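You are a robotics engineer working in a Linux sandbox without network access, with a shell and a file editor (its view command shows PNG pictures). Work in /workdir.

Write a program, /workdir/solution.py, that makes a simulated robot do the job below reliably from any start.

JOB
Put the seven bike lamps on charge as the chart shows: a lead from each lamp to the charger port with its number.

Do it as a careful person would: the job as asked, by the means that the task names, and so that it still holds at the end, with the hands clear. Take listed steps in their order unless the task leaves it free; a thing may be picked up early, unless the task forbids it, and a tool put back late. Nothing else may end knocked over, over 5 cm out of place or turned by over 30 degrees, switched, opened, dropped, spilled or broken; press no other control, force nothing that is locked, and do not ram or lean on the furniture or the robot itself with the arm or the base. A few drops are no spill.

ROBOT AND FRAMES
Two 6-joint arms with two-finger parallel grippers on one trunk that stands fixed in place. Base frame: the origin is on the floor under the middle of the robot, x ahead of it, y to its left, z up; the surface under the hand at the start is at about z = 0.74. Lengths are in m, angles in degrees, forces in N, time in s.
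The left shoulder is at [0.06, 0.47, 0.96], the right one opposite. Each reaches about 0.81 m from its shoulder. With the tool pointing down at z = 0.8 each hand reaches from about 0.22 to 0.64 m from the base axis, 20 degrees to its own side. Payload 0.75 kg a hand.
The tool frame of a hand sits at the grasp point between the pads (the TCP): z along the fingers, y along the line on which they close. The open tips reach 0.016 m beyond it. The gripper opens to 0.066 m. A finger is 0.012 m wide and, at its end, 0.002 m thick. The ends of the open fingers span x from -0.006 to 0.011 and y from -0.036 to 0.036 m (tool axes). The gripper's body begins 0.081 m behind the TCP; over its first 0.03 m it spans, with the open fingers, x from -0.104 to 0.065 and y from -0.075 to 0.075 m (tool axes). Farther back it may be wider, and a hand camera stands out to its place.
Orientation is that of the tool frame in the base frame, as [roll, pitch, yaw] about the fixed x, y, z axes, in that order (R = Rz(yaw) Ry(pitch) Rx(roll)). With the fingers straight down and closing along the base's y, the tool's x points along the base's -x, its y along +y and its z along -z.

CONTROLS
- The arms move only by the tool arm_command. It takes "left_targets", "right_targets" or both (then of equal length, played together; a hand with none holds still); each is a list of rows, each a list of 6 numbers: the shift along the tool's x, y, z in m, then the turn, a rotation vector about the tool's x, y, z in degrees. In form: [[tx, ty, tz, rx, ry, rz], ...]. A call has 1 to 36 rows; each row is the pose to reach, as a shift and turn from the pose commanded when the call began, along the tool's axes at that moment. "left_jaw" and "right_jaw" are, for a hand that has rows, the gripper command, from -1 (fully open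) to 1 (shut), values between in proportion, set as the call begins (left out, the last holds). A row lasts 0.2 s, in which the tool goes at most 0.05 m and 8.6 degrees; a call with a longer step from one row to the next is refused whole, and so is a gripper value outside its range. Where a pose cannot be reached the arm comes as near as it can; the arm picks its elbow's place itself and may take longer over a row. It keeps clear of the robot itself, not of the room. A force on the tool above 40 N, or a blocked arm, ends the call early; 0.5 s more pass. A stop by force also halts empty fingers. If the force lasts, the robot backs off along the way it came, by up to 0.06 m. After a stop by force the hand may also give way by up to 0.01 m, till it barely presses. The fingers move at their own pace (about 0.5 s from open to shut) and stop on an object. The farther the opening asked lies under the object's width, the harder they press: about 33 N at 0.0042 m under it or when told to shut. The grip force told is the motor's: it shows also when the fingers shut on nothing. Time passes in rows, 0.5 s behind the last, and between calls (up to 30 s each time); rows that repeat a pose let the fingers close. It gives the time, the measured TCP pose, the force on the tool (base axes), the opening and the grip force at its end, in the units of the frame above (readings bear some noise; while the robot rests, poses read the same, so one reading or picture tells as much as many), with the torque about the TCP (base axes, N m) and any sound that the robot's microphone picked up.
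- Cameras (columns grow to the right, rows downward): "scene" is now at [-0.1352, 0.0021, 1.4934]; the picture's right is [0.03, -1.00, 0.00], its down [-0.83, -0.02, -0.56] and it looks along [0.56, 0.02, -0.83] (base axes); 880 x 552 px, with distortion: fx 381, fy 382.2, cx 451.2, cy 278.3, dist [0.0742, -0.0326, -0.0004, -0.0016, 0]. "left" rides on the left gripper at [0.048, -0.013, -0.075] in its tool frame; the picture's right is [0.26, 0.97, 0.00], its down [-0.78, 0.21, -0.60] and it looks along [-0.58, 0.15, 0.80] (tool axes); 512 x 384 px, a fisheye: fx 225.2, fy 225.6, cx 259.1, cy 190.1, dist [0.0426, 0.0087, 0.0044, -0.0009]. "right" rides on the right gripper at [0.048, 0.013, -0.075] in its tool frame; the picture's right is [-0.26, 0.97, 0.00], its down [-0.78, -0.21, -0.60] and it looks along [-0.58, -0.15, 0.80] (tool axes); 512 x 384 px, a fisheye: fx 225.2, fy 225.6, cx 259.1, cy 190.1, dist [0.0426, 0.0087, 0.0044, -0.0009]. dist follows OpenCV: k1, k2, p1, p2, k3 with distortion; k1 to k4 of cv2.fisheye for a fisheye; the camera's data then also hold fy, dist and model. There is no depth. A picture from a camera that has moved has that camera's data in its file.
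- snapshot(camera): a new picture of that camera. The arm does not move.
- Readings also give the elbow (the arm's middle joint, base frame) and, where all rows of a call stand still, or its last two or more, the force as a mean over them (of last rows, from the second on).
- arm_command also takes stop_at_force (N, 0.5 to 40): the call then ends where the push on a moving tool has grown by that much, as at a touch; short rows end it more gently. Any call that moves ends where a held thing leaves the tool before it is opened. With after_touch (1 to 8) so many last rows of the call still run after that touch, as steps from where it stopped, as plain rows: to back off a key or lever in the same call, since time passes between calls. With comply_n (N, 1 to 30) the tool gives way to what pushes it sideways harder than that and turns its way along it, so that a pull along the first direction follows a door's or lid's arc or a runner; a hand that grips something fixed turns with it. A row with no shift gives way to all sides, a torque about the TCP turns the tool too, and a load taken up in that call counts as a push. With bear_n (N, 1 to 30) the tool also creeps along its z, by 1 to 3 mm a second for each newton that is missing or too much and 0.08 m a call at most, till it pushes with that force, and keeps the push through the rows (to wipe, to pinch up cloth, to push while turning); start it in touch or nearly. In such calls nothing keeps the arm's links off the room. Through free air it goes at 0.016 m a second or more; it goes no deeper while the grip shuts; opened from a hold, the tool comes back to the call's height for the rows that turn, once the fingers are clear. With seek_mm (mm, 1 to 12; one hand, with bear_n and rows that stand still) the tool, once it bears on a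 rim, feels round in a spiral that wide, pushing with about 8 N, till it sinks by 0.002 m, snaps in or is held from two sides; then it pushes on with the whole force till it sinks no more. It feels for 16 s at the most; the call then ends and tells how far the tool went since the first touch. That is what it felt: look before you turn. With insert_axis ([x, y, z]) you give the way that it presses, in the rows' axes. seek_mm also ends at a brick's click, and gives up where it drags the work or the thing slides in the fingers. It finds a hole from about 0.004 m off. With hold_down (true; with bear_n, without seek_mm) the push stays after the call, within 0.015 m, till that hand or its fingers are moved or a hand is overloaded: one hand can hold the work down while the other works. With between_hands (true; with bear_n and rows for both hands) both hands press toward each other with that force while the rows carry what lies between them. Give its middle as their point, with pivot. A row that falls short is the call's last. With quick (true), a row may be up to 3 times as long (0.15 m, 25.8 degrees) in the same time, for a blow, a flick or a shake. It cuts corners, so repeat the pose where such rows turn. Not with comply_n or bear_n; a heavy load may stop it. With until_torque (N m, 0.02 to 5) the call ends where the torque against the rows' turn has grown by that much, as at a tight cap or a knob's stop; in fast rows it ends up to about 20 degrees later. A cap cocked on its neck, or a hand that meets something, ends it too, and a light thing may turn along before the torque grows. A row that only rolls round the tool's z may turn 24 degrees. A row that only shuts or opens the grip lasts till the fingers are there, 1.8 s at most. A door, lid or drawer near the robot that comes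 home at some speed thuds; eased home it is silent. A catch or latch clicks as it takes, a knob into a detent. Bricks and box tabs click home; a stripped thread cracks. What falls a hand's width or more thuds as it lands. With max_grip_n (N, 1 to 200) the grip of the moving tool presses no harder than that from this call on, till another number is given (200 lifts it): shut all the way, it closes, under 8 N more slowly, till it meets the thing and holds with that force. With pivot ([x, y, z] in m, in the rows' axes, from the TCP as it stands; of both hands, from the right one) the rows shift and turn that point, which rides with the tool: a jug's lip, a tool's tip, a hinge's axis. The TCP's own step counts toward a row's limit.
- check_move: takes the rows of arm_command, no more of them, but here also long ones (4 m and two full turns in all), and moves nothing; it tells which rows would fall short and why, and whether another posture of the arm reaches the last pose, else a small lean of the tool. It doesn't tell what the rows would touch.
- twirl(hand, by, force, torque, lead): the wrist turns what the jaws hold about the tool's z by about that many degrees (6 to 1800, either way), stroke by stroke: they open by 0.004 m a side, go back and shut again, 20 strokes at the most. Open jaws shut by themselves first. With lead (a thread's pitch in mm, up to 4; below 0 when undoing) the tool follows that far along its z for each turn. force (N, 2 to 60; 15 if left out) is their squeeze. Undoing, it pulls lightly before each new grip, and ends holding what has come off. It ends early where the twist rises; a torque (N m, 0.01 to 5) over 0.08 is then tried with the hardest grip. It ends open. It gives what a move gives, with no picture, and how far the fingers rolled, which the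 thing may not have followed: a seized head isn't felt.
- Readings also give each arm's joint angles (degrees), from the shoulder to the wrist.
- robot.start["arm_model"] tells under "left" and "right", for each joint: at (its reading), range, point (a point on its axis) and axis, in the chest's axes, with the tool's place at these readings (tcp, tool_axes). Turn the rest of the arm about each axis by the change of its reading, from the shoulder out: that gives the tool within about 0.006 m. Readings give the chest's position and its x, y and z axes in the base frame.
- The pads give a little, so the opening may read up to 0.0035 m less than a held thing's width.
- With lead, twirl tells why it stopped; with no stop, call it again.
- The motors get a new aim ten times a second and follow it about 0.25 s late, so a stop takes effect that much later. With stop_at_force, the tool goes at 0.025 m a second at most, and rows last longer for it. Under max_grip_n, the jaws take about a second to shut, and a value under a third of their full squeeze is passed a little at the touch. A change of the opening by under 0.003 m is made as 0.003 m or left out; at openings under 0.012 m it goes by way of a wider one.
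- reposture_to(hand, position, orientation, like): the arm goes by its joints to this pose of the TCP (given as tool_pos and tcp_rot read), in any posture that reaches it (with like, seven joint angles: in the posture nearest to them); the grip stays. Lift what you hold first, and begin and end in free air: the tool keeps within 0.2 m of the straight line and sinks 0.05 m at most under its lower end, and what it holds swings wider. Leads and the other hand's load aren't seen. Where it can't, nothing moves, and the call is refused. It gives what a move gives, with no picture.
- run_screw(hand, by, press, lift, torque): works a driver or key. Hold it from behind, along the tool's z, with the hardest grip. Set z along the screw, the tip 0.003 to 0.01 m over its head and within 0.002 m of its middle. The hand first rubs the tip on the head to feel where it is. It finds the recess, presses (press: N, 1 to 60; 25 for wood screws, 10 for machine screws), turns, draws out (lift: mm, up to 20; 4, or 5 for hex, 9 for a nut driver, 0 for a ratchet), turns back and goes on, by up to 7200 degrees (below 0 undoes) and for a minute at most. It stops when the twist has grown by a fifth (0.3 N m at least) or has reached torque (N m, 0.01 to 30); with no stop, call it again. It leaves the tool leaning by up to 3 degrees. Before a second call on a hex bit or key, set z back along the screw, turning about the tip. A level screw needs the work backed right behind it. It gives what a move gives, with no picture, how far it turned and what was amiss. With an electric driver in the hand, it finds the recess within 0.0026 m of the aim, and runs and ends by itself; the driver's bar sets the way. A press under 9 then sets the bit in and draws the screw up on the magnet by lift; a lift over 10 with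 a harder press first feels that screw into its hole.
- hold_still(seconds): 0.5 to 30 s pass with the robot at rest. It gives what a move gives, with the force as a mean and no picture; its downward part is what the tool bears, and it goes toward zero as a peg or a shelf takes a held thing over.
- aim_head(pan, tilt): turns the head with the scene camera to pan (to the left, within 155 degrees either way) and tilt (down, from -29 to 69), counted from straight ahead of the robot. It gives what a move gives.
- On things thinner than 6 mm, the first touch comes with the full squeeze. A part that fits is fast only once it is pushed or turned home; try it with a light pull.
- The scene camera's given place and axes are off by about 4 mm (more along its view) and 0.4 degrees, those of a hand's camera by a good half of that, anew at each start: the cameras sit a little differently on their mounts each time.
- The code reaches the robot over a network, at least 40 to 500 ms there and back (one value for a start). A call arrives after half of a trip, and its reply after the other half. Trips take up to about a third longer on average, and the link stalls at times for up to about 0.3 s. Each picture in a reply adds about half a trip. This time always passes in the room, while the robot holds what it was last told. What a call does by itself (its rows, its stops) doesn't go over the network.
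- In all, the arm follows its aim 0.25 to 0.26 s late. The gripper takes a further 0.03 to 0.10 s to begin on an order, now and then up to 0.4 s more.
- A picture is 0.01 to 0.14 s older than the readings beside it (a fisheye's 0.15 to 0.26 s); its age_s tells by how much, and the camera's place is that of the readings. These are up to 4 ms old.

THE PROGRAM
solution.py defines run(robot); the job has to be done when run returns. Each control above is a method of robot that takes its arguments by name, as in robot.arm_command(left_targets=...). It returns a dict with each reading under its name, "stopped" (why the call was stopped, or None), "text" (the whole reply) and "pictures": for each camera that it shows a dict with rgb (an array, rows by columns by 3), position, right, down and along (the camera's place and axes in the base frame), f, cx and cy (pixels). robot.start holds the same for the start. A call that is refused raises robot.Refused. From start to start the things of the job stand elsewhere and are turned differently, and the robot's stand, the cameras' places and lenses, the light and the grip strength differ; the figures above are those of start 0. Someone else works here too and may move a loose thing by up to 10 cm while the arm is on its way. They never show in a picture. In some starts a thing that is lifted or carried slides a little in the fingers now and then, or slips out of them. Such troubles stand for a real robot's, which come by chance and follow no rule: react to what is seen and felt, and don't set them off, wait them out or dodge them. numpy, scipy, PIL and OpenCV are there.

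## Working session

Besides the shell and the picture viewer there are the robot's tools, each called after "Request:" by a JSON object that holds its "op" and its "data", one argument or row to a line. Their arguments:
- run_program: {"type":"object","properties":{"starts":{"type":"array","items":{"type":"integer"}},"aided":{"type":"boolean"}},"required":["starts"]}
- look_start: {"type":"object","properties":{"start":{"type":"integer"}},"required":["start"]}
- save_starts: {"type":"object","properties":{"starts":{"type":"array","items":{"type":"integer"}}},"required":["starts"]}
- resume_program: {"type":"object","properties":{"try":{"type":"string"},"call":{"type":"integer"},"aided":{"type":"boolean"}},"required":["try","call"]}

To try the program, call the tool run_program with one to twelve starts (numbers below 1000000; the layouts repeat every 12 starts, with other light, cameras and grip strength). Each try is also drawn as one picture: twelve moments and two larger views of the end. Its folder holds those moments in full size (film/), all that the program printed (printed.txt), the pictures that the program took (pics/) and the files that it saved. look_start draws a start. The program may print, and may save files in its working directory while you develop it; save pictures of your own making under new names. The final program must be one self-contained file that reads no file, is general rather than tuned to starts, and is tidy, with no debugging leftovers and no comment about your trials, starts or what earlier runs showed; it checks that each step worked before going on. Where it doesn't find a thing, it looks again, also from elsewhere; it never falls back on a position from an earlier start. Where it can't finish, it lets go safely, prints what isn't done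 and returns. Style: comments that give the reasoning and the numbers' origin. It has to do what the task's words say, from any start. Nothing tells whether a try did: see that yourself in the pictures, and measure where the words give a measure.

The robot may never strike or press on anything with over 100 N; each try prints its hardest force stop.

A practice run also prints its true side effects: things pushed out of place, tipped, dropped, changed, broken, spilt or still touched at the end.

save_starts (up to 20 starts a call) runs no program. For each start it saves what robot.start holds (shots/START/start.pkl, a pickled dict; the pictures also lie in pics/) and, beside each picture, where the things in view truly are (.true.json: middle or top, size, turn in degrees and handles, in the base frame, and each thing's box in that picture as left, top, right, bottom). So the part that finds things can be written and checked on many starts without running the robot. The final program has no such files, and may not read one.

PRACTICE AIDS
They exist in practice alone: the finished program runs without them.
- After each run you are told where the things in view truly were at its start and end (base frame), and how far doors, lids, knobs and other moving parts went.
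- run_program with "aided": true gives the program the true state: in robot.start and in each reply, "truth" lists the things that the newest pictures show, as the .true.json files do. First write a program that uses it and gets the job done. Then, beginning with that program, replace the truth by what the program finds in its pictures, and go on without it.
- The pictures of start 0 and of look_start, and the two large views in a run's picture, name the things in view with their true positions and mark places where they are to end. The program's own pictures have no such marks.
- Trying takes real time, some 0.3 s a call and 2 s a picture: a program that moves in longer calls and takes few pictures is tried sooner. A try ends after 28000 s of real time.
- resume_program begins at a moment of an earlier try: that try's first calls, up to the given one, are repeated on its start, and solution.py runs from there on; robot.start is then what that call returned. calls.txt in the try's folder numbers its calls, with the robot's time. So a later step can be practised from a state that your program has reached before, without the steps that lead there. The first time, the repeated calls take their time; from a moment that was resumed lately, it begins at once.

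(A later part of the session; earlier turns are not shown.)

```bash
cd /workdir && cat seq.py show.py fin.py; grep -n "" runs/022_start105/log.txt | grep -v "held\|  see\|sitting" | cut -c1-220 | head -230
```

```text
"""seq.py run start first count : rectified scene pictures in sequence"""
import sys,dev as D,cv2,numpy as np
from w1 import top
rows=[]
run=sys.argv[1]; S=1.3; per=3
for spec in sys.argv[2:]:
    s,a,n=map(int,spec.split(':'))
    L=D.load('runs/%s_start%s'%(run,s))
    sc=[i for i,e in enumerate(L) if e[0]=='snapshot' and 'scene' in e[2]['pictures']][a:a+n]
    for i in sc:
        im=np.ascontiguousarray(top(L[i][2]['pictures']['scene'],S)); cv2.putText(im,'%s %d'%(s,i),(3,12),0,0.45,(255,0,0),1); rows.append(im)
while len(rows)%per: rows.append(rows[0]*0)
cv2.imwrite('/tmp/a.png',np.vstack([np.hstack(rows[k:k+per]) for k in range(0,len(rows),per)])[...,::-1])
"""show.py run start idx... : pictures at those call numbers (nearest picture at or before) -> /tmp/a.png"""
import sys,dev,cv2,numpy as np
L=dev.load('runs/%s_start%s'%(sys.argv[1],sys.argv[2])); ims=[]
for i in map(int,sys.argv[3:]):
    while L[i][0]!='snapshot': i-=1
    (k,p),=L[i][2]['pictures'].items(); rgb=p['rgb']
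    if k=='scene': rgb=cv2.resize(rgb[180:372,300:600] if 0 else rgb[165:390,290:590],(640,480),interpolation=cv2.INTER_CUBIC)
    else: rgb=cv2.resize(rgb,(640,480),interpolation=cv2.INTER_CUBIC)
    rgb=np.ascontiguousarray(rgb); cv2.putText(rgb,'%d %s'%(i,k),(4,18),0,0.6,(255,0,0),2); ims.append(rgb)
n=2 if len(ims) in(2,4) else 3
while len(ims)%n: ims.append(ims[0]*0)
cv2.imwrite('/tmp/a.png',np.vstack([np.hstack(ims[k:k+n]) for k in range(0,len(ims),n)])[...,::-1])
"""fin.py run idx starts... : rectified scene picture number idx of each start"""
import sys,dev as D,cv2,numpy as np
from w1 import top
rows=[]; run=sys.argv[1]; S=1.3; per=3
for s in sys.argv[3:]:
    L=D.load('runs/%s_start%s'%(run,s))
    sc=[i for i,e in enumerate(L) if e[0]=='snapshot' and 'scene' in e[2]['pictures']]
    i=sc[int(sys.argv[2])]
    im=np.ascontiguousarray(top(L[i][2]['pictures']['scene'],S)); cv2.putText(im,'%s %d'%(s,i),(3,12),0,0.45,(255,0,0),1); rows.append(im)
while len(rows)%per: rows.append(rows[0]*0)
cv2.imwrite('/tmp/a.png',np.vstack([np.hstack(rows[k:k+per]) for k in range(0,len(rows),per)])[...,::-1])
1:   3 station [523.8   6.9 740. ] -0.04143926807675596 13.085007
2:   5 calibrate right 18
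3:   7 calibrate right 14
4:   9 calibrate right 10
5:  11 view 0.439 -0.283 be(454,-145,10)0.95 we(404,-34,3)0.85 we(470,-226,-1)0.92 st(404,-31,9)0.83 st(405,-76,2)0.92 st(466,-266,-3)0.93 st(471,-226,-1)0.80 st(471,-226,-1)0.80 st(404,-32,4)0.82
6:  13 view 0.439 -0.183 be(452,75,9)0.88 be(454,-145,10)0.93 rd(457,34,3)0.90 rd(489,-177,18)0.92 we(404,-34,1)0.93 we(471,-227,-2)0.92 st(406,-77,1)0.93 st(404,-32,8)0.68 st(467,-268,-7)0.89
7:  15 view 0.439 -0.053 be(429,159,18)0.88 be(452,75,8)0.94 be(454,-145,10)0.93 be(488,-175,21)0.63 rd(420,127,10)0.94 rd(457,34,2)0.94 rd(489,-177,17)0.95 we(405,-35,1)0.93 we(470,-228,-2)0.88 st(409,-77,2)0.81 st(464,
8:  18 calibrate left 18
9:  20 calibrate left 14
10:  22 calibrate left 8
11:  24 view 0.439 0.337 be(419,128,10)0.68 be(431,159,14)0.84 be(452,75,3)0.82 be(457,386,-10)0.91 rd(419,126,4)0.85 rd(450,345,-10)0.93 be(419,128,9)0.70
12:  26 view 0.439 0.217 be(430,160,17)0.74 be(452,75,3)0.89 be(456,37,3)0.67 be(457,386,-10)0.93 rd(419,127,8)0.93 rd(450,345,-10)0.91 rd(456,35,1)0.91 we(404,-34,0)0.80 we(500,230,10)0.89 st(404,-36,-2)0.79 st(499,230,
13:  28 view 0.439 0.077 be(430,159,18)0.88 be(452,75,7)0.87 be(454,-143,10)0.89 be(488,-175,20)0.70 rd(420,126,8)0.91 rd(450,344,-9)0.84 rd(456,34,1)0.94 rd(489,-177,13)0.82 we(404,-35,1)0.93 we(499,230,12)0.93 we(508,1
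14:  28 ports [2 1 4 3 6 7 5] leads [('black wide', array([430.5, 159.1]), array([420. , 126.6])), ('black wide', array([456.9, 386.1]), array([450. , 344.6])), ('black wide', array([451.6,  75.2]), array([457.3,  34.2])
15:  28 plan [('b', 0.16, 1), ('b', 0.08, 3), ('b', -0.14, 4), ('b', 0.39, 2), ('w', -0.03, 6), ('w', -0.23, 7), ('w', 0.23, 5)]
16:  28 ROOM white wide stray 0.49187404872766477 [array([499.5, 229.9,  11.7]), array([506.4, 188.2,  10.6])]
17:  30 view 0.464 0.230 be(431,160,17)0.73 be(452,75,3)0.91 be(456,37,4)0.72 be(457,386,-10)0.93 rd(420,127,8)0.93 rd(450,344,-10)0.93 rd(456,35,-1)0.87 we(500,230,11)0.90 st(508,188,10)0.91 be(419,129,10)0.62 be(456,37
18:  30 -- shift ['white wide', 'small flat'] 0.49187404872766477 t 43.3
19:  32 view 0.394 0.492 
20:  34 hover left small flat Grip(toe=0.005, opening=0.022000000000000002, lean=18, backward=False) match 0.97 [-0.1  0.1  0.7] at [507.6 188.4  10.6] [0. 0.] [0, 1, 10, 15]
21:  34    clear [ 0.   0.   0.   inf  inf  inf  0.2  0.2  0.2  inf  inf  inf 11.2 11.2 11.2  1.1  1.1  1.1  5.2  5.2  5.2] Grip(toe=0.005, opening=0.027000000000000003, lean=18, backward=False)
22:  37 take off [-0.8  1.2  0.2] dz 0.0 gap 11.7
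23:  37 spot 5.3 [443.8 468.   35. ]
24:  37 HOIST small flat 0 True
25:  45 view 0.431 0.160 be(431,159,18)0.86 be(449,341,-18)0.60 be(452,75,4)0.85 be(457,386,-10)0.89 rd(420,127,8)0.91 rd(449,344,-9)0.94 rd(457,35,-0)0.93 we(405,-35,2)0.89 st(405,-36,-1)0.88 st(406,-76,2)0.84 st(405,-3
26:  47 view 0.431 0.159 be(430,159,17)0.87 be(452,75,5)0.87 be(457,386,-9)0.88 rd(420,127,8)0.93 rd(449,344,-10)0.94 rd(456,35,0)0.93 we(405,-35,1)0.88 st(405,-36,-2)0.87 st(406,-76,2)0.83 be(449,342,-14)0.64 st(405,-36
27:  47 ready? black wide [array([430.4, 159.1,  16.9]), array([419.7, 126.7,   8.1])] False False False
28:  47 == connect round socket 8 attempt 0 t 78.4 real 335
29:  49 view 0.420 0.127 be(430,159,18)0.91 be(449,341,-18)0.62 be(452,75,4)0.84 be(454,-143,9)0.82 be(457,386,-9)0.85 rd(420,127,8)0.92 rd(450,344,-9)0.89 we(405,-34,0)0.87 st(406,-76,1)0.86 st(406,-36,-1)0.86 st(406,-3
30:  51 view 0.350 0.127 be(430,159,17)0.93 be(452,75,7)0.88 be(456,384,-14)0.79 rd(420,127,8)0.94 rd(450,344,-8)0.87
31:  53 view 0.420 0.217 be(430,159,16)0.80 be(457,386,-10)0.88 rd(420,127,7)0.90 rd(450,344,-10)0.91
32:  55 view 0.420 0.037 be(431,159,18)0.90 be(452,75,8)0.89 be(454,-144,9)0.85 rd(420,126,9)0.93 rd(457,34,1)0.92 we(404,-35,2)0.91 st(406,-77,2)0.92
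33:  55 lean 0.0 16
34:  57 hover left round Grip(toe=np.float64(0.00668980551792397), opening=0.025800000000000003, lean=16, backward=False) match 0.84 [-0.4  0.2 -0.5] at [419.4 126.7   8. ] [0. 0.] [5, 10, 19]
35:  57    clear [ 0.   0.   0.   2.8  0.8  0.  13.7  5.3  0.3] Grip(toe=np.float64(0.00668980551792397), opening=0.025800000000000003, lean=16, backward=False)
36:  60 take off [-1.2 -0.   0.5] dz -0.1 gap 10.5
41:  68    HEARD snap
43:  68   SEEK snap [-10.1  -0.2   1.7] 16.4s
45:  73 == connect black wide socket 0 attempt 0 t 128.8 real 586
46:  75 view 0.430 0.159 be(430,171,-67)0.83 be(452,75,5)0.86 be(457,386,-10)0.87 rd(449,345,-10)0.95 rd(456,35,-0)0.92 we(405,-34,0)0.92 st(407,-76,-0)0.89 st(406,-37,-2)0.85 st(406,-37,-2)0.88 be(456,37,4)0.67
47:  75    moved black wide [430.2 159.1  17.2] [430.1 170.9 -67. ] 0.83
48:  75 lean 0.0 16
49:  77 hover left black wide Grip(toe=np.float64(0.00668980551792397), opening=0.032, lean=16, backward=False) match 0.83 [-0.2 -0.6 -0.1] at [430.  170.3 -67.1] [0. 0.] [1, 2, 3, 4, 5, 6, 9, 14, 15, 16, 17]
50:  77    clear [0. 0. 0. 0. 0. 0. 0. 0. 0.] Grip(toe=np.float64(0.00668980551792397), opening=0.032, lean=16, backward=False)
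51:  80 take off [ 0.3  2.3 -0.1] dz -0.0 gap 16.8
56:  89   PROBE no [-0.8  0.6  0.4] 3.9s
57:  90   DRIVE 11 no [-4.5  0.  -0. ] [-11.8, 2.9, 1.4] up -0.3
58:  91    HEARD snap
59:  91   DRIVE 14 snap [-8.7 -0.3  0.1] [-14.8, 4.0, -1.5] up -0.5
61:  97 plan [('b', 0.08, 3), ('b', -0.14, 4), ('b', 0.39, 2), ('w', -0.03, 6), ('w', -0.23, 7), ('w', 0.53, 5)]
62:  99 view 0.452 0.075 be(448,343,-12)0.62 be(452,75,8)0.85 be(454,-143,9)0.88 be(489,-175,20)0.63 rd(449,344,-9)0.83 rd(456,34,1)0.93 rd(489,-176,13)0.80 we(405,-35,1)0.94 st(405,-36,0)0.87 st(406,-76,0)0.92 st(405,-3
63:  99 ready? black wide [array([452. ,  75.2,   7.8]), array([456.3,  34.4,   0.7])] False False False
64:  99 == connect round socket 10 attempt 0 t 168.3 real 788
65: 101 view 0.456 0.034 be(452,75,8)0.92 be(454,-144,9)0.92 be(488,-175,20)0.69 rd(457,34,1)0.94 rd(490,-177,13)0.86 we(404,-35,1)0.95 we(470,-227,-3)0.80 st(407,-77,1)0.93 st(470,-230,-9)0.80 be(489,-176,17)0.72 st(470
66: 101 lean 0.0019428521742338072 16
67: 103 hover left round Grip(toe=np.float64(0.00668980551792397), opening=0.025800000000000003, lean=16, backward=False) match 0.83 [-0.6  0.2  1.3] at [456.2  34.3   1.8] [0. 0.] [2, 7, 16]
68: 103    clear [0.  0.  0.  0.6 0.6 0.6 2.2 2.2 2.2] Grip(toe=np.float64(0.00668980551792397), opening=0.025800000000000003, lean=16, backward=False)
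69: 106 take off [-1.6  1.   0.7] dz -0.3 gap 10.5
74: 115   SEEK no [-7.   0.1  0.8] 19.0s
77: 117   DRIVE 11 no [-6.6 -0.2  1.3] [-15.0, 3.3, 2.2] up -0.7
78: 118   DRIVE 14 no [-7.5 -0.   1.4] [-16.6, 2.0, 0.5] up -0.2
79: 119   DRIVE 17 no [-9.4  0.   1.7] [-14.7, 0.1, -1.1] up 0.3
80: 120    HEARD snap
81: 120   DRIVE 20 snap [-10.9  -0.1   1.9] [-20.1, 1.7, -2.6] up 1.1
83: 126 == connect black wide socket 2 attempt 0 t 225.8 real 1034
84: 128 view 0.452 0.075 be(448,343,-13)0.62 be(454,-144,9)0.88 be(454,80,-49)0.83 be(489,-175,20)0.61 rd(449,344,-9)0.85 rd(489,-177,13)0.81 we(405,-35,0)0.90 st(405,-36,-1)0.87 st(406,-77,2)0.90 st(405,-36,-0)0.86 be(4
85: 128    moved black wide [452.   75.2   7.6] [453.6  80.2 -48.7] 0.83
86: 128 lean 0.955380129545383 20
87: 130 hover left black wide Grip(toe=np.float64(0.008), opening=0.032, lean=20, backward=False) match 0.80 [-0.4  0.1 -0.5] at [453.2  80.3 -49.2] [0. 0.] [2, 3, 4, 16, 17, 18]
88: 130    clear [0. 0. 0. 0. 0. 0. 0. 0. 0.] Grip(toe=np.float64(0.008), opening=0.032, lean=20, backward=False)
89: 133 take off [-1.7  5.2  0.6] dz 0.1 gap 16.8
94: 141    again [ 1.4 -0.1 -2.1]
95: 143   PROBE no [-1.8  0.4 -0. ] 3.5s
96: 144   DRIVE 11 no [-6.   0.2 -0.5] [-7.9, -0.2, 2.3] up 0.2
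97: 145    HEARD snap
98: 145   DRIVE 14 snap [-8.5  0.2 -0.5] [-15.0, 2.3, 2.2] up -0.1
100: 151 plan [('b', -0.14, 4), ('b', 0.39, 2), ('w', -0.03, 6), ('w', -0.23, 7), ('w', 0.53, 5)]
101: 154 view 0.454 -0.144 be(454,-145,10)0.90 rd(489,-177,18)0.91 we(404,-35,2)0.91 we(471,-227,-2)0.88 st(404,-34,4)0.85 st(406,-77,2)0.91 st(465,-267,-7)0.87 st(404,-33,4)0.86 st(471,-228,-3)0.62
102: 154 ready? black wide [array([ 453.8, -144.7,   10. ]), array([ 489.1, -176.9,   17.6])] False True True
103: 154 -- shift ['black wide', 'round'] None t 268.7
104: 156 view 0.394 0.007 be(453,-144,10)0.88 rd(489,-177,13)0.86 we(406,-35,1)0.93 we(469,-228,-3)0.78 st(407,-77,1)0.93 st(470,-230,-8)0.79 be(489,-176,17)0.62 st(470,-229,-5)0.79
105: 158 hover right black wide Grip(toe=0.005, opening=0.027000000000000003, lean=18, backward=False) match 0.83 [-0.2 -0.  -0.2] at [ 453.6 -144.7    9.8] [0. 0.] [1, 11, 15]
106: 158    clear [0. 0. 0. 0. 0. 0. 0. 0. 0. 0. 0. 0. 0. 0. 0. 0. 0. 0. 3. 3. 3.] Grip(toe=0.005, opening=0.032, lean=18, backward=False)
107: 161 take off [-3.   0.   1.2] dz -0.2 gap 16.8
108: 161 spot 13.5 [403.8  72.   35. ]
109: 161 HOIST black wide 0 True
110: 169 view 0.464 -0.227 rd(434,-45,9)0.89 we(404,-35,2)0.93 we(406,-74,11)0.61 we(469,-226,-1)0.92 st(404,-32,8)0.91 st(406,-77,2)0.94 st(465,-267,-7)0.91 st(404,-32,5)0.90
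111: 169    moved round [368.8  12.    0. ] [433.9 -44.9   9.4] 0.89
112: 172 view 0.404 0.072 be(408,75,31)0.86 be(449,343,-12)0.61 rd(435,-43,8)0.89 rd(449,344,-9)0.82 we(404,-35,-1)0.94 st(405,-35,1)0.92 st(406,-77,1)0.91 st(405,-35,1)0.91 be(449,343,-12)0.64
113: 172    moved black wide [403.8  72.   35. ] [407.8  74.8  31.5] 0.86
114: 172 ready? black wide [array([407.8,  74.8,  31.5]), array([434.6, -43.5,   8. ])] False False True
115: 172 -- shift ['black wide', 'round'] None t 304.6
116: 174 hover left black wide Grip(toe=0.005, opening=0.027000000000000003, lean=18, backward=False) match 0.66 [-0.1  1.1  1. ] at [407.6  75.9  32.5] [0. 0.] [5, 9]
117: 174    clear [ 0.9  0.9  0.9 22.2 14.2  8.5  0.4  0.4  0.4 43.7 29.8 19.2  7.4  7.4  7.4  0.4  0.4  0.4  2.5  2.5  2.5] Grip(toe=0.005, opening=0.032, lean=18, backward=False)
118: 177 take off [ 0.9 -4.4  0.4] dz -0.7 gap 17.7
119: 177 spot 9.3 [443.8  84.    0. ]
120: 177 HOIST black wide 0 True
121: 185 view 0.404 -0.035 be(444,84,-2)0.73 rd(417,38,12)0.94 we(406,-34,2)0.94 st(407,-77,1)0.94 st(469,-229,-9)0.75 we(470,-228,-8)0.77
122: 185    moved round [408.8  24.    0. ] [417.2  37.7  11.8] 0.94
123: 187 view 0.444 0.084 be(444,84,-2)0.81 be(449,343,-13)0.61 rd(417,38,11)0.92 rd(450,344,-9)0.85 we(405,-34,1)0.88 st(405,-35,-0)0.84 st(406,-77,2)0.87 st(405,-35,0)0.84 be(449,343,-12)0.63
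124: 187 ready? black wide [array([444.1,  84.2,  -2. ]), array([416.7,  37.8,  11.1])] False False False
125: 187 == connect round socket 9 attempt 0 t 334.9 real 1511
126: 189 view 0.417 0.038 be(445,84,-3)0.85 rd(417,38,11)0.92 we(405,-34,1)0.86 st(406,-77,0)0.86 st(405,-35,1)0.68
127: 189 lean 0.0 16
128: 191 hover left round Grip(toe=np.float64(0.00668980551792397), opening=0.025800000000000003, lean=16, backward=False) match 0.80 [-0.8 -0.   0.4] at [415.7  37.5  11.7] [0. 0.] [1, 14, 15, 16]
129: 191    clear [0.  0.  0.  0.3 0.3 0.3 5.  5.  5. ] Grip(toe=np.float64(0.00668980551792397), opening=0.025800000000000003, lean=16, backward=False)
130: 194 take off [-0.2 -1.1  0.4] dz -0.3 gap 10.5
135: 203   SEEK no [-6.5  0.   0.3] 18.9s
138: 205   DRIVE 11 no [-5.3 -0.3  1.7] [-15.6, 2.6, 1.2] up -0.5
139: 206   DRIVE 14 no [-5.3 -0.3  1.7] [-15.5, 1.4, -1.2] up 0.5
140: 207   DRIVE 17 no [-6.8 -0.2  1.7] [-14.4, 0.7, -2.9] up 1.6
141: 208    HEARD snap
142: 208   DRIVE 20 snap [-10.1  -0.2   0.5] [-12.8, -2.3, -9.7] up 2.5
144: 214 == connect black wide socket 3 attempt 0 t 392.8 real 1765
145: 216 view 0.445 0.084 be(449,343,-12)0.64 rd(435,80,-50)0.64 rd(450,344,-9)0.84 we(404,-34,1)0.92 st(405,-35,-0)0.88 st(407,-77,1)0.92 st(405,-35,-0)0.88 be(449,343,-12)0.64
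146: 218 view 0.375 0.084 be(449,342,-12)0.62 rd(450,344,-9)0.83 we(406,-34,1)0.83 st(406,-77,0)0.87 st(406,-35,0)0.72 st(406,-35,1)0.73 be(450,343,-12)0.64
147: 218    moved black wide [444.5  84.4  -2.6] [434.1  79.7 123. ] 0.62
148: 218 lean inf 12
149: 218 -- shift ['black wide'] None t 397.4
150: 220 hover left black wide Grip(toe=-0.005, opening=0.027000000000000003, lean=18, backward=True) match 0.63 [-1.6  0.7  9.7] at [432.5  80.4 132.6] [-5.6 73.7] [3, 4, 5, 6, 16, 17, 18, 19]
151: 220    clear [ 0.   0.   0.   0.   0.   0.   0.   0.   0.   0.   0.   0.  23.4 23.4 23.4 72.7 71.8 70.9 61.4 60.2 59.8] Grip(toe=-0.005, opening=0.032, lean=18, backward=True)
152: 223 take off [-1.3 -0.7  0.4] dz -0.0 gap 9.7
153: 225 == connect black wide socket 3 attempt 1 t 409.2 real 1817
154: 227 view 0.433 0.080 rd(436,78,-50)0.67 rd(450,344,-9)0.83 we(404,-34,2)0.87 st(405,-35,-1)0.84 st(407,-77,0)0.87 st(405,-35,1)0.85 be(450,343,-11)0.60
155: 229 view 0.363 0.080 be(449,342,-12)0.61 rd(418,95,-46)0.61 rd(438,78,-49)0.70 rd(449,344,-9)0.83 be(449,343,-11)0.62
156: 231 view 0.433 0.170 be(449,342,-14)0.62 be(457,386,-10)0.84 rd(450,344,-10)0.91 be(449,342,-14)0.63
157: 233 view 0.433 -0.010 be(437,80,-50)0.73 rd(439,82,-41)0.63 we(406,-34,2)0.91 st(408,-77,1)0.89 rd(439,82,-43)0.64
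158: 233    moved black wide [432.5  80.4 132.6] [437.4  80.1 -49.6] 0.73
159: 233 lean 4.4432089607314404 26
160: 235 hover left black wide Grip(toe=np.float64(0.008), opening=0.032, lean=26, backward=False) match 0.62 [-4.2 -0.4  7.7] at [433.2  79.7 -42. ] [ 24.  -72.9] [3, 4, 16, 17, 18, 19]
161: 235    clear [0. 0. 0. 0. 0. 0. 0. 0. 0.] Grip(toe=np.float64(0.008), opening=0.032, lean=26, backward=False)
162: 238 take off [-0.5  9.4 -0.2] dz 0.4 gap 9.2
163: 238 spot 7.2 [407.8  32.    0. ]
164: 239    STOP left stopped in row 5 (left hand): the force on the tool passed its limit at 44 N (the readings are from after the 
165: 243    tip 1 [-18.5 -17.7   4.4]
166: 245 == connect black wide socket 3 attempt 2 t 441.2 real 1971
167: 247 view 0.438 0.098 be(448,343,-12)0.63 be(456,383,-15)0.81 rd(449,344,-9)0.85 we(405,-34,1)0.93 st(405,-36,-1)0.90 st(407,-76,-1)0.93 st(405,-36,-1)0.90 be(449,343,-11)0.63
168: 249 view 0.368 0.098 be(449,342,-13)0.61 rd(422,86,-69)0.63 rd(450,344,-8)0.82 be(449,343,-11)0.62
169: 249    moved black wide [438.4  98.  -42. ] [420.9  86.4 -70.7] 0.63
170: 249 lean 3.665173178251293 26
171: 251 hover left black wide Grip(toe=np.float64(0.008), opening=0.032, lean=26, backward=False) match 0.73 [-1.3  1.2  1.9] at [419.6  87.6 -68.8] [10.9 90.8] [4, 5, 6, 11, 18, 19]
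172: 251    clear [0. 0. 0. 0. 0. 0. 0. 0. 0.] Grip(toe=np.float64(0.008), opening=0.032, lean=26, backward=False)
173: 254 take off [ 0.8  4.4 -0.3] dz -0.0 gap 8.8
174: 254 spot 7.2 [407.8  32.    0. ]
175: 259    tip 2 [-1.8 23.9  4.9]
176: 261 == connect black wide socket 3 attempt 3 t 470.1 real 2147
177: 263 view 0.408 0.032 be(407,62,-43)0.66 we(406,-35,1)0.87 st(407,-77,1)0.90
178: 265 view 0.338 0.032 be(406,62,-46)0.72 we(406,-34,1)0.90 st(406,-35,1)0.78 st(406,-35,1)0.79
179: 265    moved black wide [407.8  32.    0. ] [406.1  61.6 -46.2] 0.72
180: 265 lean 4.656545186590991 24
181: 267 hover left black wide Grip(toe=np.float64(0.008), opening=0.032, lean=24, backward=False) match 0.73 [-0.1 -0.2  2.7] at [406.1  61.4 -43.5] [0. 0.] [3, 4, 5, 6, 17, 18, 19, 20]
182: 267    clear [0. 0. 0. 0. 0. 0. 0. 0. 0.] Grip(toe=np.float64(0.008), opening=0.032, lean=24, backward=False)
183: 270 take off [-0.6  5.5  0. ] dz 0.2 gap 16.8
192: 278    again [ 1.4 -0.5  0.5]
193: 280   PROBE no [-0.6  1.1 -0.3] 3.5s
194: 281    HEARD snap
195: 281   DRIVE 11 snap [-6.9  0.4 -0.5] [-10.0, -1.8, 0.8] up 0.2
197: 287 plan [('b', 0.38, 2), ('w', -0.03, 6), ('w', -0.23, 7), ('w', 0.53, 5)]
198: 288    STOP left stopped in row 3 (left hand): the force on the tool passed its limit at 40 N (the readings are from after the 
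199: 289 view 0.456 0.383 
200: 290    STOP left stopped in row 4 (left hand): the force on the tool passed its limit at 56 N (the readings are from after the 
201: 291 view 0.386 0.383 
202: 292    HEARD pop
203: 293 view 0.456 0.473 be(451,347,-6)0.63 be(458,387,-11)0.85 rd(451,345,-11)0.86 we(449,545,19)0.93 st(445,466,30)0.92 be(451,347,-7)0.63
204: 293    moved white wide [408.8 528.    0. ] [449.1 544.8  18.9] 0.93
205: 293 ready? black wide [array([458.1, 386.6, -11.4]), array([451.5, 345.2, -11.3])] False True False
206: 293 -- shift ['black wide', 'round'] None t 513.5
207: 295 view 0.394 0.071 be(378,136,-123)0.92 rd(450,344,-9)0.82 we(405,-34,1)0.86 st(407,-77,1)0.88 st(406,-35,0)0.81 st(405,-35,0)0.82 be(449,343,-12)0.63
208: 297 hover left round Grip(toe=0.005, opening=0.020800000000000003, lean=10, backward=False) match 0.84 [-1.1 -0.4  0.8] at [450.4 344.8 -10.5] [0. 0.] [14]
209: 297    clear [0.  0.  0.  0.2 0.  0.  0.  0.  0.  0.2 0.  0.  0.1 0.1 0.1 0.  0.  0.  3.2 3.2 3.2] Grip(toe=0.005, opening=0.025800000000000003, lean=10, backward=False)
210: 300 take off [-4.8  3.6  0.2] dz 0.7 gap 10.5
211: 300 spot 2.9 [403.8  12.    0. ]
212: 300 HOIST round 0 True
213: 308 view 0.449 0.545 we(450,545,19)0.91 st(446,466,30)0.92
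214: 310 view 0.369 0.072 be(377,127,-131)0.88 be(384,176,31)0.60 rd(411,11,-6)0.94 we(406,-36,-1)0.87 st(404,-35,2)0.70 st(407,-78,1)0.93
215: 310    moved black wide [368.8  72.    0. ] [ 377.5  127.4 -131.2] 0.88
216: 310    moved round [403.8  12.    0. ] [410.7  11.3  -6.3] 0.94
217: 310 ready? black wide [array([ 377.5,  127.4, -131.2]), array([410.7,  11.3,  -6.3])] False False False
218: 310 == connect round socket 7 attempt 0 t 553.2 real 2621
219: 312 view 0.411 0.011 be(378,128,-131)0.85 rd(411,11,-7)0.93 we(406,-34,2)0.88 we(469,-228,-7)0.79 st(407,-34,2)0.68 st(407,-77,1)0.91 st(470,-229,-8)0.81 st(407,-34,3)0.62 st(470,-229,-7)0.81
220: 312 lean 0.0 16
221: 314 hover left round Grip(toe=np.float64(0.00668980551792397), opening=0.025800000000000003, lean=16, backward=False) match 0.84 [-0.3  0.4  0.5] at [410.7  11.8  -6.5] [0. 0.] [7, 12, 16, 17]
222: 314    clear [0. 0. 0. 0. 0. 0. 0. 0. 0.] Grip(toe=np.float64(0.00668980551792397), opening=0.025800000000000003, lean=16, backward=False)
223: 317 take off [-4.9 -1.4  1.4] dz -0.0 gap 10.5
228: 325    HEARD snap
230: 325   SEEK snap [-9.3 -0.4 -0.2] 3.6s
232: 330 == connect black wide socket 1 attempt 0 t 586.0 real 2760
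233: 332 view 0.378 0.128 be(377,183,-65)0.63 be(378,127,-131)0.84 we(405,-35,0)0.92 st(406,-77,1)0.91 st(406,-36,-1)0.90 st(406,-36,-1)0.90
234: 332 lean 0.08074905864032902 18
235: 334 hover left black wide Grip(toe=np.float64(0.00756362337679456), opening=0.032, lean=18, backward=False) match 0.65 [-0.3  0.4 -0.1] at [ 377.3  127.7 -131.2] [0. 0.] [4, 5, 17, 18]
236: 334    clear [93.  42.9 20.9 87.  37.8 15.8 85.4 41.2 18.4] Grip(toe=np.float64(0.00456362337679456), opening=0.023000000000000003, lean=18, backward=False)
237: 334 -- shift ['black wide'] None t 595.4
238: 336 hover left black wide Grip(toe=0.005, opening=0.027000000000000003, lean=18, backward=False) match 0.61 [-0.   0.  -0.1] at [ 377.2  127.8 -131.2] [0. 0.] [4, 5, 17, 18]
239: 336    clear [ 81.4  42.2  18.4  94.4  56.6  33.3  79.6  41.7  20.7 103.6  71.5  46.7 119.4  83.9  66.1  77.9  53.   35.5  18.5  10.1   6.7] Grip(toe=-0.035, opening=0.023000000000000003, lean=18, backward=False)
240: 339 take off [ 0.3  0.2 -0.5] dz 0.4 gap 2.6
241: 339 spot 3.1 [431.8 116.    0. ]
242: 344 == connect black wide socket 1 attempt 1 t 615.4 real 2945
243: 346 view 0.432 0.116 be(372,186,-82)0.88 be(423,140,-8)0.78 we(404,-34,0)0.87 st(404,-36,-2)0.87 st(406,-77,1)0.88 st(405,-36,-1)0.87
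244: 346    moved black wide [431.8 116.    0. ] [423.1 140.1  -8.1] 0.78
245: 346 lean 0.08224726360277947 18
246: 348 hover left black wide Grip(toe=np.float64(0.00756362337679456), opening=0.032, lean=18, backward=False) match 0.64 [0.3 0.3 0.3] at [423.4 140.4  -7.9] [0. 0.] [14]
247: 348    clear [48.3 28.2 15.8 44.9 29.7 17.6 54.6 39.2 24.1] Grip(toe=np.float64(0.00756362337679456), opening=0.023000000000000003, lean=18, backward=False)
248: 348 -- shift ['black wide'] None t 620.6
249: 350 hover left black wide Grip(toe=0.005, opening=0.027000000000000003, lean=18, backward=False) match 0.66 [-0.2 -0.  -0.4] at [423.2 140.3  -8.3] [0. 0.] [14]
250: 350    clear [ 52.1  36.4  20.9  50.7  29.8  16.7  73.3  54.6  34.3  72.8  42.1  23.7 241.3 185.1 149.8 213.2 156.3 124.7  75.5  46.9  40.2] Grip(toe=0.011, opening=0.023000000000000003, lean=18, backward=False)
251: 353 take off [-0.4  1.3  0. ] dz 0.1 gap 17.2
252: 353 spot 3.3 [323.8 224.    0. ]
253: 358 == connect black wide socket 1 attempt 2 t 635.6 real 3063
254: 360 view 0.324 0.224 be(328,223,-3)0.85 st(443,466,28)0.75
255: 360 lean 0.7558893871132396 16
256: 362 hover left black wide Grip(toe=np.float64(0.00668980551792397), opening=0.032, lean=16, backward=False) match 0.60 [-0.5  0.5 -0.6] at [327.1 223.4  -3.5] [0. 0.] [20]
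257: 362    clear [69.2 48.1 30.9 59.8 46.1 33.8 45.7 39.6 32.7] Grip(toe=np.float64(0.00668980551792397), opening=0.023000000000000003, lean=16, backward=False)
258: 365 take off [-1.1 -0.1  0.8] dz -0.5 gap 16.8
267: 374   PROBE no [-2.6  0.8  0.8] 3.9s
268: 375   DRIVE 11 no [-6.4  0.6  0.4] [-11.7, 2.7, -4.0] up -0.7
269: 376   DRIVE 14 no [-7.4  0.6  0.8] [-19.7, 5.8, 3.7] up -0.9
270: 377   DRIVE 17 no [-7.4  0.5  0.7] [-25.9, 10.2, 2.1] up -0.8
271: 378    HEARD snap
272: 378   DRIVE 20 snap [-7.5  0.4  0.6] [-29.0, 9.3, 2.2] up -0.8
274: 384 plan [('w', -0.03, 6), ('w', -0.23, 7), ('w', 0.54, 5)]
275: 386 view 0.404 -0.034 be(372,187,-80)0.81 we(405,-34,1)0.90 st(406,-34,2)0.71 st(407,-77,1)0.90 st(406,-34,3)0.69
276: 386 ready? white wide [array([405.5, -34.3,   1.4]), array([407. , -76.8,   1.3])] False False False
277: 386 == connect small flat socket 11 attempt 0 t 680.0 real 3303
278: 389 view 0.407 -0.077 be(372,186,-80)0.71 we(405,-34,2)0.90 we(470,-227,-3)0.93 st(406,-77,1)0.90 st(465,-268,-8)0.90 st(470,-228,-7)0.93 st(470,-228,-5)0.92
279: 389 lean 0.0 16
280: 391 hover right small flat Grip(toe=np.float64(0.00668980551792397), opening=0.027000000000000003, lean=16, backward=False) match 0.95 [-0.   0.3  0.7] at [405.7 -76.5   1.8] [0. 0.] [6, 20]
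281: 391    clear [0. 0. 0. 0. 0. 0. 0. 0. 0.] Grip(toe=np.float64(0.00668980551792397), opening=0.027000000000000003, lean=16, backward=False)
282: 394 take off [-1.9  1.6  0.4] dz 0.1 gap 11.9
287: 403   PROBE no [-2.5 -0.3  0.4] 3.9s
288: 404    HEARD snap
```

```bash
cd /workdir && python seq.py 022 105:0:15 && python - <<'E'
import cv2; im=cv2.imread('/tmp/a.png'); print(im.shape)
E
```

```text
(1025, 1530, 3)
```

View /tmp/a.png

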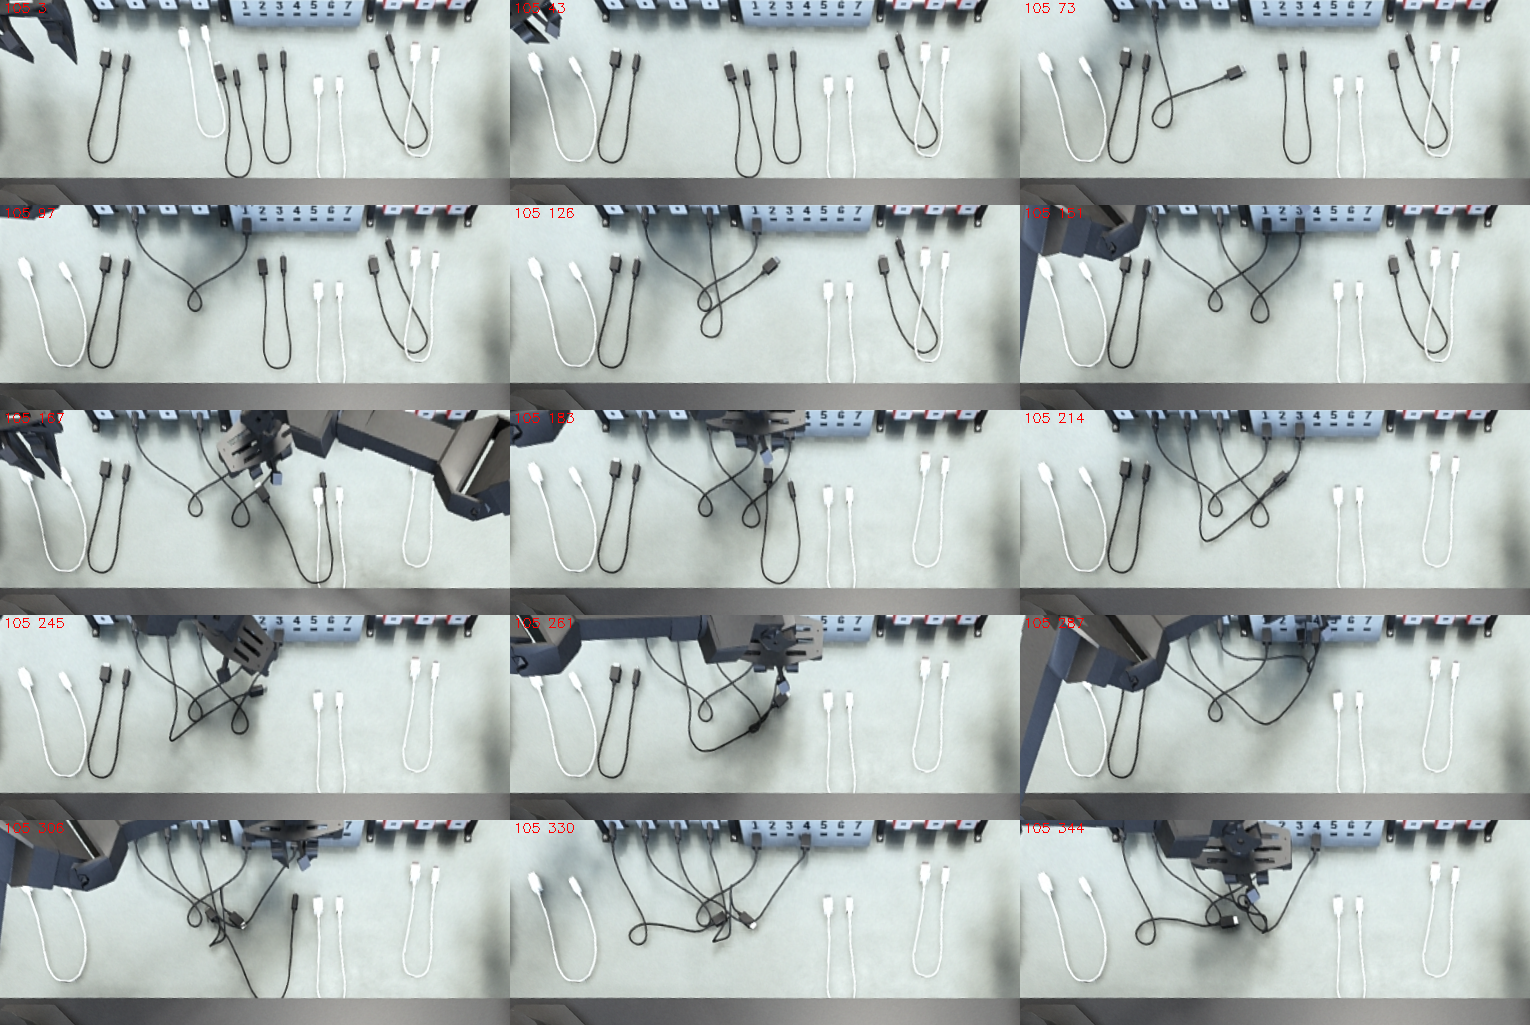

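```bash
cd /workdir && python summ.py 022 102 103 104 107 108 109 110 111 112 113 | cut -c1-1500
```

```text
start102 vvvvvvvvvv  ; room v shWw v g12.0 lay vv  ; 90 R8: v g10.4 K!  ; 123 Bw0: v g16.9 odd! v  ; 160 R10: v g10.4 K!  ; 191 Bw2: v g16.9 od! v  ; 227 Bw1: v g16.9 odddd k odd k lay | vv g16.9 oddd!  ; 392 R7: v g10.4 K! v shBw v g16.9 lay vvv  ; 467 Bw3: v g16.9 odd!  ; 505 R9: v g10.4 K! v shWw g16.9 lay vv  ; 582 Ww5: v g16.9 od!  ; 613 S11: v g11.7 od! v  ; 650 Ww6: v g16.9 od!  ; 683 S12: v g12.0 od! v shWw v g12.0 lay vv shWw v g16.9 lay v shWw v g16.9 lay  ; 812 S13: v shWw g12.0 lay | v shWw g16.9 lay | v g12.0 oddd!  ; 907 Ww4: v g16.9 odd! CHECK DOUBTFUL black wide 3 rg dddd SHORT dd DOUBTFUL black wide 0 END 14 sim 996 real 5102
start103 vvvvvv  ; room v shWw v g11.8 lay v  ; room v shBw g16.8 lay vvv shBw g16.8 lay vvv  ; 153 R8: v g10.1 k dd!  ; 210 Bw0: v g16.8 od! v  ; 248 R10: v g10.4 K!  ; 283 Bw2: v g16.8 odd! v  ; 328 Bw1: v g16.8 odd!  ; 367 R7: v g10.4 K! v shBw v g16.8 lay vv  ; 440 R9: v g10.4 K!  ; 480 Bw3: v g9.0 lay TIP | thud v nohover | vvv shBw g9.0 lay pop TIP | CHECK DOUBTFUL black wide 2 v shBw g9.0 lay TIP | vvvv g8.7 lay TIP | PUT OFF a black wide plug would not go in v shWw g16.8 lay vv  ; 674 Ww5: v g16.8 od!  ; 709 S11: v shS g11.8 lay | v g11.8 od! v  ; 765 Ww6: v g16.8 od!  ; 801 S12: v g11.8 od! v shWw v g16.8 lay v  ; 882 S13: v g11.8 odd!  ; 925 Ww4: v g16.8 odd! CHECK  ; 983 Bw2: v g16.8 odd!  ; 1023 Bw3: v shBw g17.4 lay | vvvv g9.0 lay TIP | vvvv g9.0 lay TIP | v g9.0 lay TIP | vv g9.0 lay TIP | PUT OFF a black wide plug would not go in CHECK  ; 1210 Bw3: vv g8.7 lay TIP | v g8.7 lay TIP | v g9.0 lay TIP | vvv g9.0 lay TIP | PUT OFF a black wide plug would not go in CHECK  ; 1336 Bw3: v g9.0 lay TIP | v g8.7 lay TIP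 | vv g9.0 lay TIP | vvv g9.0 lay TIP | PUT OFF a black wide plug would not go in CHECK END 13 sim 1465 real 6691
start104 vvvvvv  ; room v shWw v g11.9 lay vvvvvv  ; room vvvv shBw g17.0 lay thud vvvvv shBw v g10.2 lay vvvvv  ; 158 R8: v g10.2 k dd!  ; 209 Bw0: vvv g8.8 lay TIP | vv g8.8 lay TIP | vv g8.8 lay TIP | vv g8.8 lay TIP | PUT OFF a black wide plug would not go in  ; room vvvvv shWw v g2.0 lay v shBw v g16.7 lay vvvvvv  ; 393 Bw1: vvvv g17.0 oddd!  ; 441 R7: v g10.2 lay | v g10.5 k dddd! vvvv  ; 523 R10: v g10.5 k d!  ; 571 Bw2: vvvv g16.7 od! v shBw g16.7 lay vvvvv  ; 654 R9: v g0.0 | v g0.0 shBw g16.7 lay v | v g10.5 K!  ; 763 Bw3: vvvv g8.8 lay TIP | vvvv g16.7 od! v  ; 843 S11: v g11.9 od!  ; 877 Ww5: v g16.7 odd! v  ; 913 Ww6: v shWw g3.7 lay | v g17.0 odd!  ; 972 S12: v g11.9 odd! v shWw v g14.3 lay vv shWw g12.2 lay thud vvv shWw g11.9  ; 1101 S13: v shWw v g8.8 lay | v g8.8 lay | v g8.8 shWw nohover | v g8.8 lay | v shWw g11.9 lay | v g8.8 lay | v shWw g13.6 lay | v g8.8 lay thud PUT OFF a small flat plug would not go in  ; 1320 Ww4: v g11.9 shWw g4.1 lay pop | CHECK DOUBTFUL small flat 11 v g7.8 lay TIP | END 10 sim 1406 real 7342
start107 vvvvvv  ; room v shWw v g11.9 lay vv  ; 71 Bw2: v g16.7 odd!  ; 102 R10: v g10.5 K! v  ; 136 Bw0: v g17.0 od!  ; 167 R8: v g10.5 K! v  ; 203 R9: v g10.5 K!  ; 242 Bw3: v shBw g0.0 | v g16.7 odd! v shBw v g16.7 lay vv  ; 334 Bw1: v g16.7 odd!  ; 371 R7: v g10.5 K! v  ; 425 S11: v g11.9 od!  ; 454 Ww5: v g17.0 odd! v  ; 492 Ww6: v g16.7 od!  ; 523 S12: v shS g11.6 lay | v g11.9 oddd! v shWw v g16.7 lay v  ; 619 S13: v shWw g1.4 | v shWw g16.7 lay | v g11.9 o K!  ; 723 Ww4: v g16.7 odd! CHECK DOUBTFUL black wide 0 END 14 sim 779 real 3431
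start108 vvvvvv  ; room v shWw v g11.9 lay vvvvv shBw g16.8 lay vv  ; 113 Bw2: v g16.8 od!  ; 146 R10: v g10.5 K! vv shBw v g16.8 lay vvvvvv  ; 236 Bw0: vvvv g16.4 odd k dd odd k lay | v g16.8 odd!  ; 410 R8: vvvv g10.5 lay pop | CHECK DOUBTFUL black wide 2 vv shR g2.4 lay | vvvv g10.1 K! v  ; 513 R9: v g10.5 K!  ; 546 Bw3: v g16.8 od! v shBw v g16.8 lay vv  ; 625 Bw1: v g16.8 oddd!  ; 667 R7: v g10.5 K! v  ; 706 S11: v g11.9 odd K!  ; 774 Ww5: v g16.8 od! v  ; 809 Ww6: v g16.8 od!  ; 842 S12: v g11.9 od! v shWw v g11.9 lay v shWw g4.9 lay v  ; 944 S13: v g11.9 od!  ; 983 Ww4: v shWw g16.8 lay | v g8.8 lay TIP | v g16.8 od! CHECK DOUBTFUL black wide 0  ; 1087 Bw2: vv shBw g1.4 | vvvvvvvvvvv shBw g2.1 lay SHORT | vvvvvvvvvvvvvvvvvvvvvv PUT OFF a black wide plug was not found again CHECK DOUBTFUL black wide 1 rg dddddd DOUBTFUL black wide 0  ; 1281 Bw2: vvvvvvvvvvvvvvvvvvvvvv PUT OFF a black wide plug was not found again CHECK DOUBTFUL black wide 1 rg dddddd DOUBTFUL black wide 0  ; 1396 Bw2: vvvvvvvvvvvvvvvvvvvvvv PUT OFF a black wide plug was not found again CHECK DOUBTFUL black wide 1 rg dddddd DOUBTFUL black wide 0 END 13 sim 1513 real 7261
start109 vvvvvvvvvvv  ; room v shWw v g16.8 lay vv  ; 94 R8: v g10.6 K!  ; 135 Bw0: v g16.8 od! v shBw g16.8 lay vv  ; 198 R10: v g10.6 K!  ; 236 Bw2: v g16.8 odd! v  ; 275 Bw1: v g16.8 odd!  ; 311 R7: v g10.2 K! v shBw g16.8 lay vv  ; 376 R9: v g10.6 K!  ; 419 Bw3: v g8.9 lay TIP | vvv g17.8 lay | vv g8.9 lay TIP | v shBw g8.9 lay TIP | vv g8.9 lay TIP | PUT OFF a black wide plug would not go in v  ; 549 S11: v g11.9 odd!  ; 588 Ww5: v g16.8 odd! v  ; 625 Ww6: v g16.8 oddd!  ; 664 S12: v g11.9 oddddd! vv shWw v g16.8 lay v  ; 751 S13: v shWw g11.9 lay | v shWw g11.9 lay | v g11.9 od!  ; 850 Ww4: v g16.8 odd! CHECK DOUBTFUL black wide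 1  ; 908 Bw3: vvvv g8.9 lay TIP | vv g8.9 lay TIP | v g8.9 lay TIP | v g8.9 lay TIP | PUT OFF a black wide plug would not go in CHECK  ; 1035 Bw3: vv g8.9 lay TIP thud | vv g8.9 lay TIP | vv g8.9 lay TIP thud | v g16.8 od! CHECK DOUBTFUL black wide 0 END 14 sim 1179 real 5657
start110 vvvvvv  ; room v shWw v g16.8 lay vv  ; 73 R8: v g10.6 K!  ; 113 Bw0: v g16.8 odd! v  ; 149 R10: v g10.6 K!  ; 176 Bw2: v g16.8 odd! v shBw v g16.8 lay vvvvv  ; 254 R9: v g10.6 K!  ; 294 Bw3: v g8.9 lay TIP | thud vv g8.9 lay TIP | v g16.8 odd! v  ; 383 Bw1: v g16.8 odd!  ; 417 R7: v shR g1.7 lay | v g10.3 K!  ; room v shWw g16.8 lay v  ; 506 S11: v g12.0 od!  ; 536 Ww5: v g16.8 od! v  ; 567 Ww6: v g16.8 od!  ; 597 S12: v shS g12.0 lay | v g11.8 od! v shWw v g12.0 lay v shWw v g16.8 lay v  ; 709 S13: v g11.8 od!  ; 745 Ww4: v g16.8 od! CHECK DOUBTFUL black wide 0 END 14 sim 801 real 3953
start111 vvvvvv  ; room v shWw v g12.0 lay vvvv  ; room v shBw g10.6 lay vvvv  ; 124 R8: vvvv g10.6 K!  ; 168 Bw0: vvvv g16.8 odd! v  ; 218 R10: v g10.6 K!  ; 253 Bw2: v g16.8 odd! v shBw g16.8 lay v shBw g16.8 lay vv  ; 355 R9: v g10.6 K!  ; 391 Bw3: vv g10.1 | vvvvvvvvvvvvvvvvvvvvvv shBw g5.3 lay | v g8.9 lay TIP | thud v g8.9 lay TIP | v g8.9 lay TIP | v g8.9 lay TIP | PUT OFF a black wide plug would not go in v shBw v g10.6 lay v  ; 641 Bw1: v g16.8 odd!  ; 681 R7: v g10.6 K! v  ; 726 S11: v g11.8 od!  ; 765 Ww5: v g16.8 odd! v  ; 805 Ww6: v g16.8 odd!  ; 842 S12: v g11.8 od! v shWw v g12.0 lay v  ; 919 S13: v g11.8 o K!  ; 983 Ww4: v g16.8 od! CHECK  ; 1038 Bw3: v g17.0 odddddd rg rg lay | v g16.8 od! CHECK DOUBTFUL black wide 0 END 14 sim 1176 real 5370
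start112 vvvvvv  ; room v shWw v g11.8 lay vvvvvvvvvv shBw g0.0 vvvv shBw g17.0 lay thud vv  ; 148 R8: v g10.6 K!  ; 183 Bw0: v g16.6 od! v  ; 218 R10: v g10.6 K!  ; 254 Bw2: v g16.6 odd! v shBw v g16.6 lay vvvv  ; 331 Bw1: v g16.6 od!  ; 365 R7: v g10.6 K!  ; room v shWw g4.8 lay v shBw g17.0 lay thud vvvv shBw g16.6 lay vv  ; 489 R9: v g10.6 k ddd!  ; 546 Bw3: v g9.0 lay TIP | v g9.0 lay TIP | v g16.6 od! vv  ; 639 Ww5: v shWw g3.8 lay | v g16.6 oddd!  ; 701 S11: v shS g11.8 lay | v g11.8 odd! v  ; 755 Ww6: v shWw g1.9 lay | v g16.6 od!  ; 809 S12: v shS g3.8 lay | v g11.8 odd! v shWw v g11.8 lay v shWw g14.4 lay v shWw g14.4 lay  ; 951 S13: v g14.4 shWw g16.6 lay | v shWw g8.3 lay TIP | v shWw g17.0 lay | v shWw v g16.6 lay | v shWw g17.0 lay | v g8.0 lay TIP | v shWw g11.8 lay | v shWw v g7.7 lay TIP PUT OFF a small flat plug would not go in  ; 1183 Ww4: v g16.6 o k o k lay | v shWw g9.0 lay TIP | END 12 sim 1319 real 7250
start113 vvvvvv  ; room v shWw v g11.9 lay  ; room v shWw g11.9 lay vvvvv  ; room v shBw g16.7 lay vv shBw g16.7 lay vvvvv  ; 210 Bw2: v g16.7 odd!  ; 247 R10: v g10.5 K!  ; room v shWw g16.7 lay vv  ; 327 Bw0: v g17.0 odd!  ; 364 R8: v shR g5.1 lay | v g10.5 k dddd! vvvv shBw g17.0 lay vvvv  ; 494 R9: v g10.5 K!  ; 534 Bw3: v g8.8 lay TIP | thud v g8.8 lay TIP | v g17.7 lay | v g8.8 lay TIP | v g16.7 odd! v shBw v g16.7 lay vv  ; 718 Bw1: v g17.0 odddddd k dddddd rg d!  ; 826 R7: v g10.2 K! v  ; 869 Ww5: v g17.0 odd!  ; 906 S11: v shS g11.9 lay | v shS g11.6 lay | v g11.9 od! v  ; 985 Ww6: v g17.0 odd!  ; 1022 S12: v g11.9 od! v shWw v g11.9 lay v shWw v g17.0 lay v shWw v g17.3 lay  ; 1156 S13: v shWw g2.7 lay | v shWw g2.7 lay | v g11.9 od!  ; 1261 Ww4: v shWw g1.4 | v shWw g1.4 | v g17.0 od! CHECK DOUBTFUL black wide 3 rg pop DOUBTFUL black wide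 0  ; 1373 Bw3: CHECK DOUBTFUL black wide 2 vvvvvvvv shBw nohover | vvvvvvvv shBw nohover | vvvvvvvvvvvvvvvvvvvvvv shBw nohover | vvvvvvvvvvvvvvvvvvvvvv shBw nohover | vvvvvvvvvvvvvvvvvvvvvv shBw nohover | END 13 sim 1784 real 7458
```

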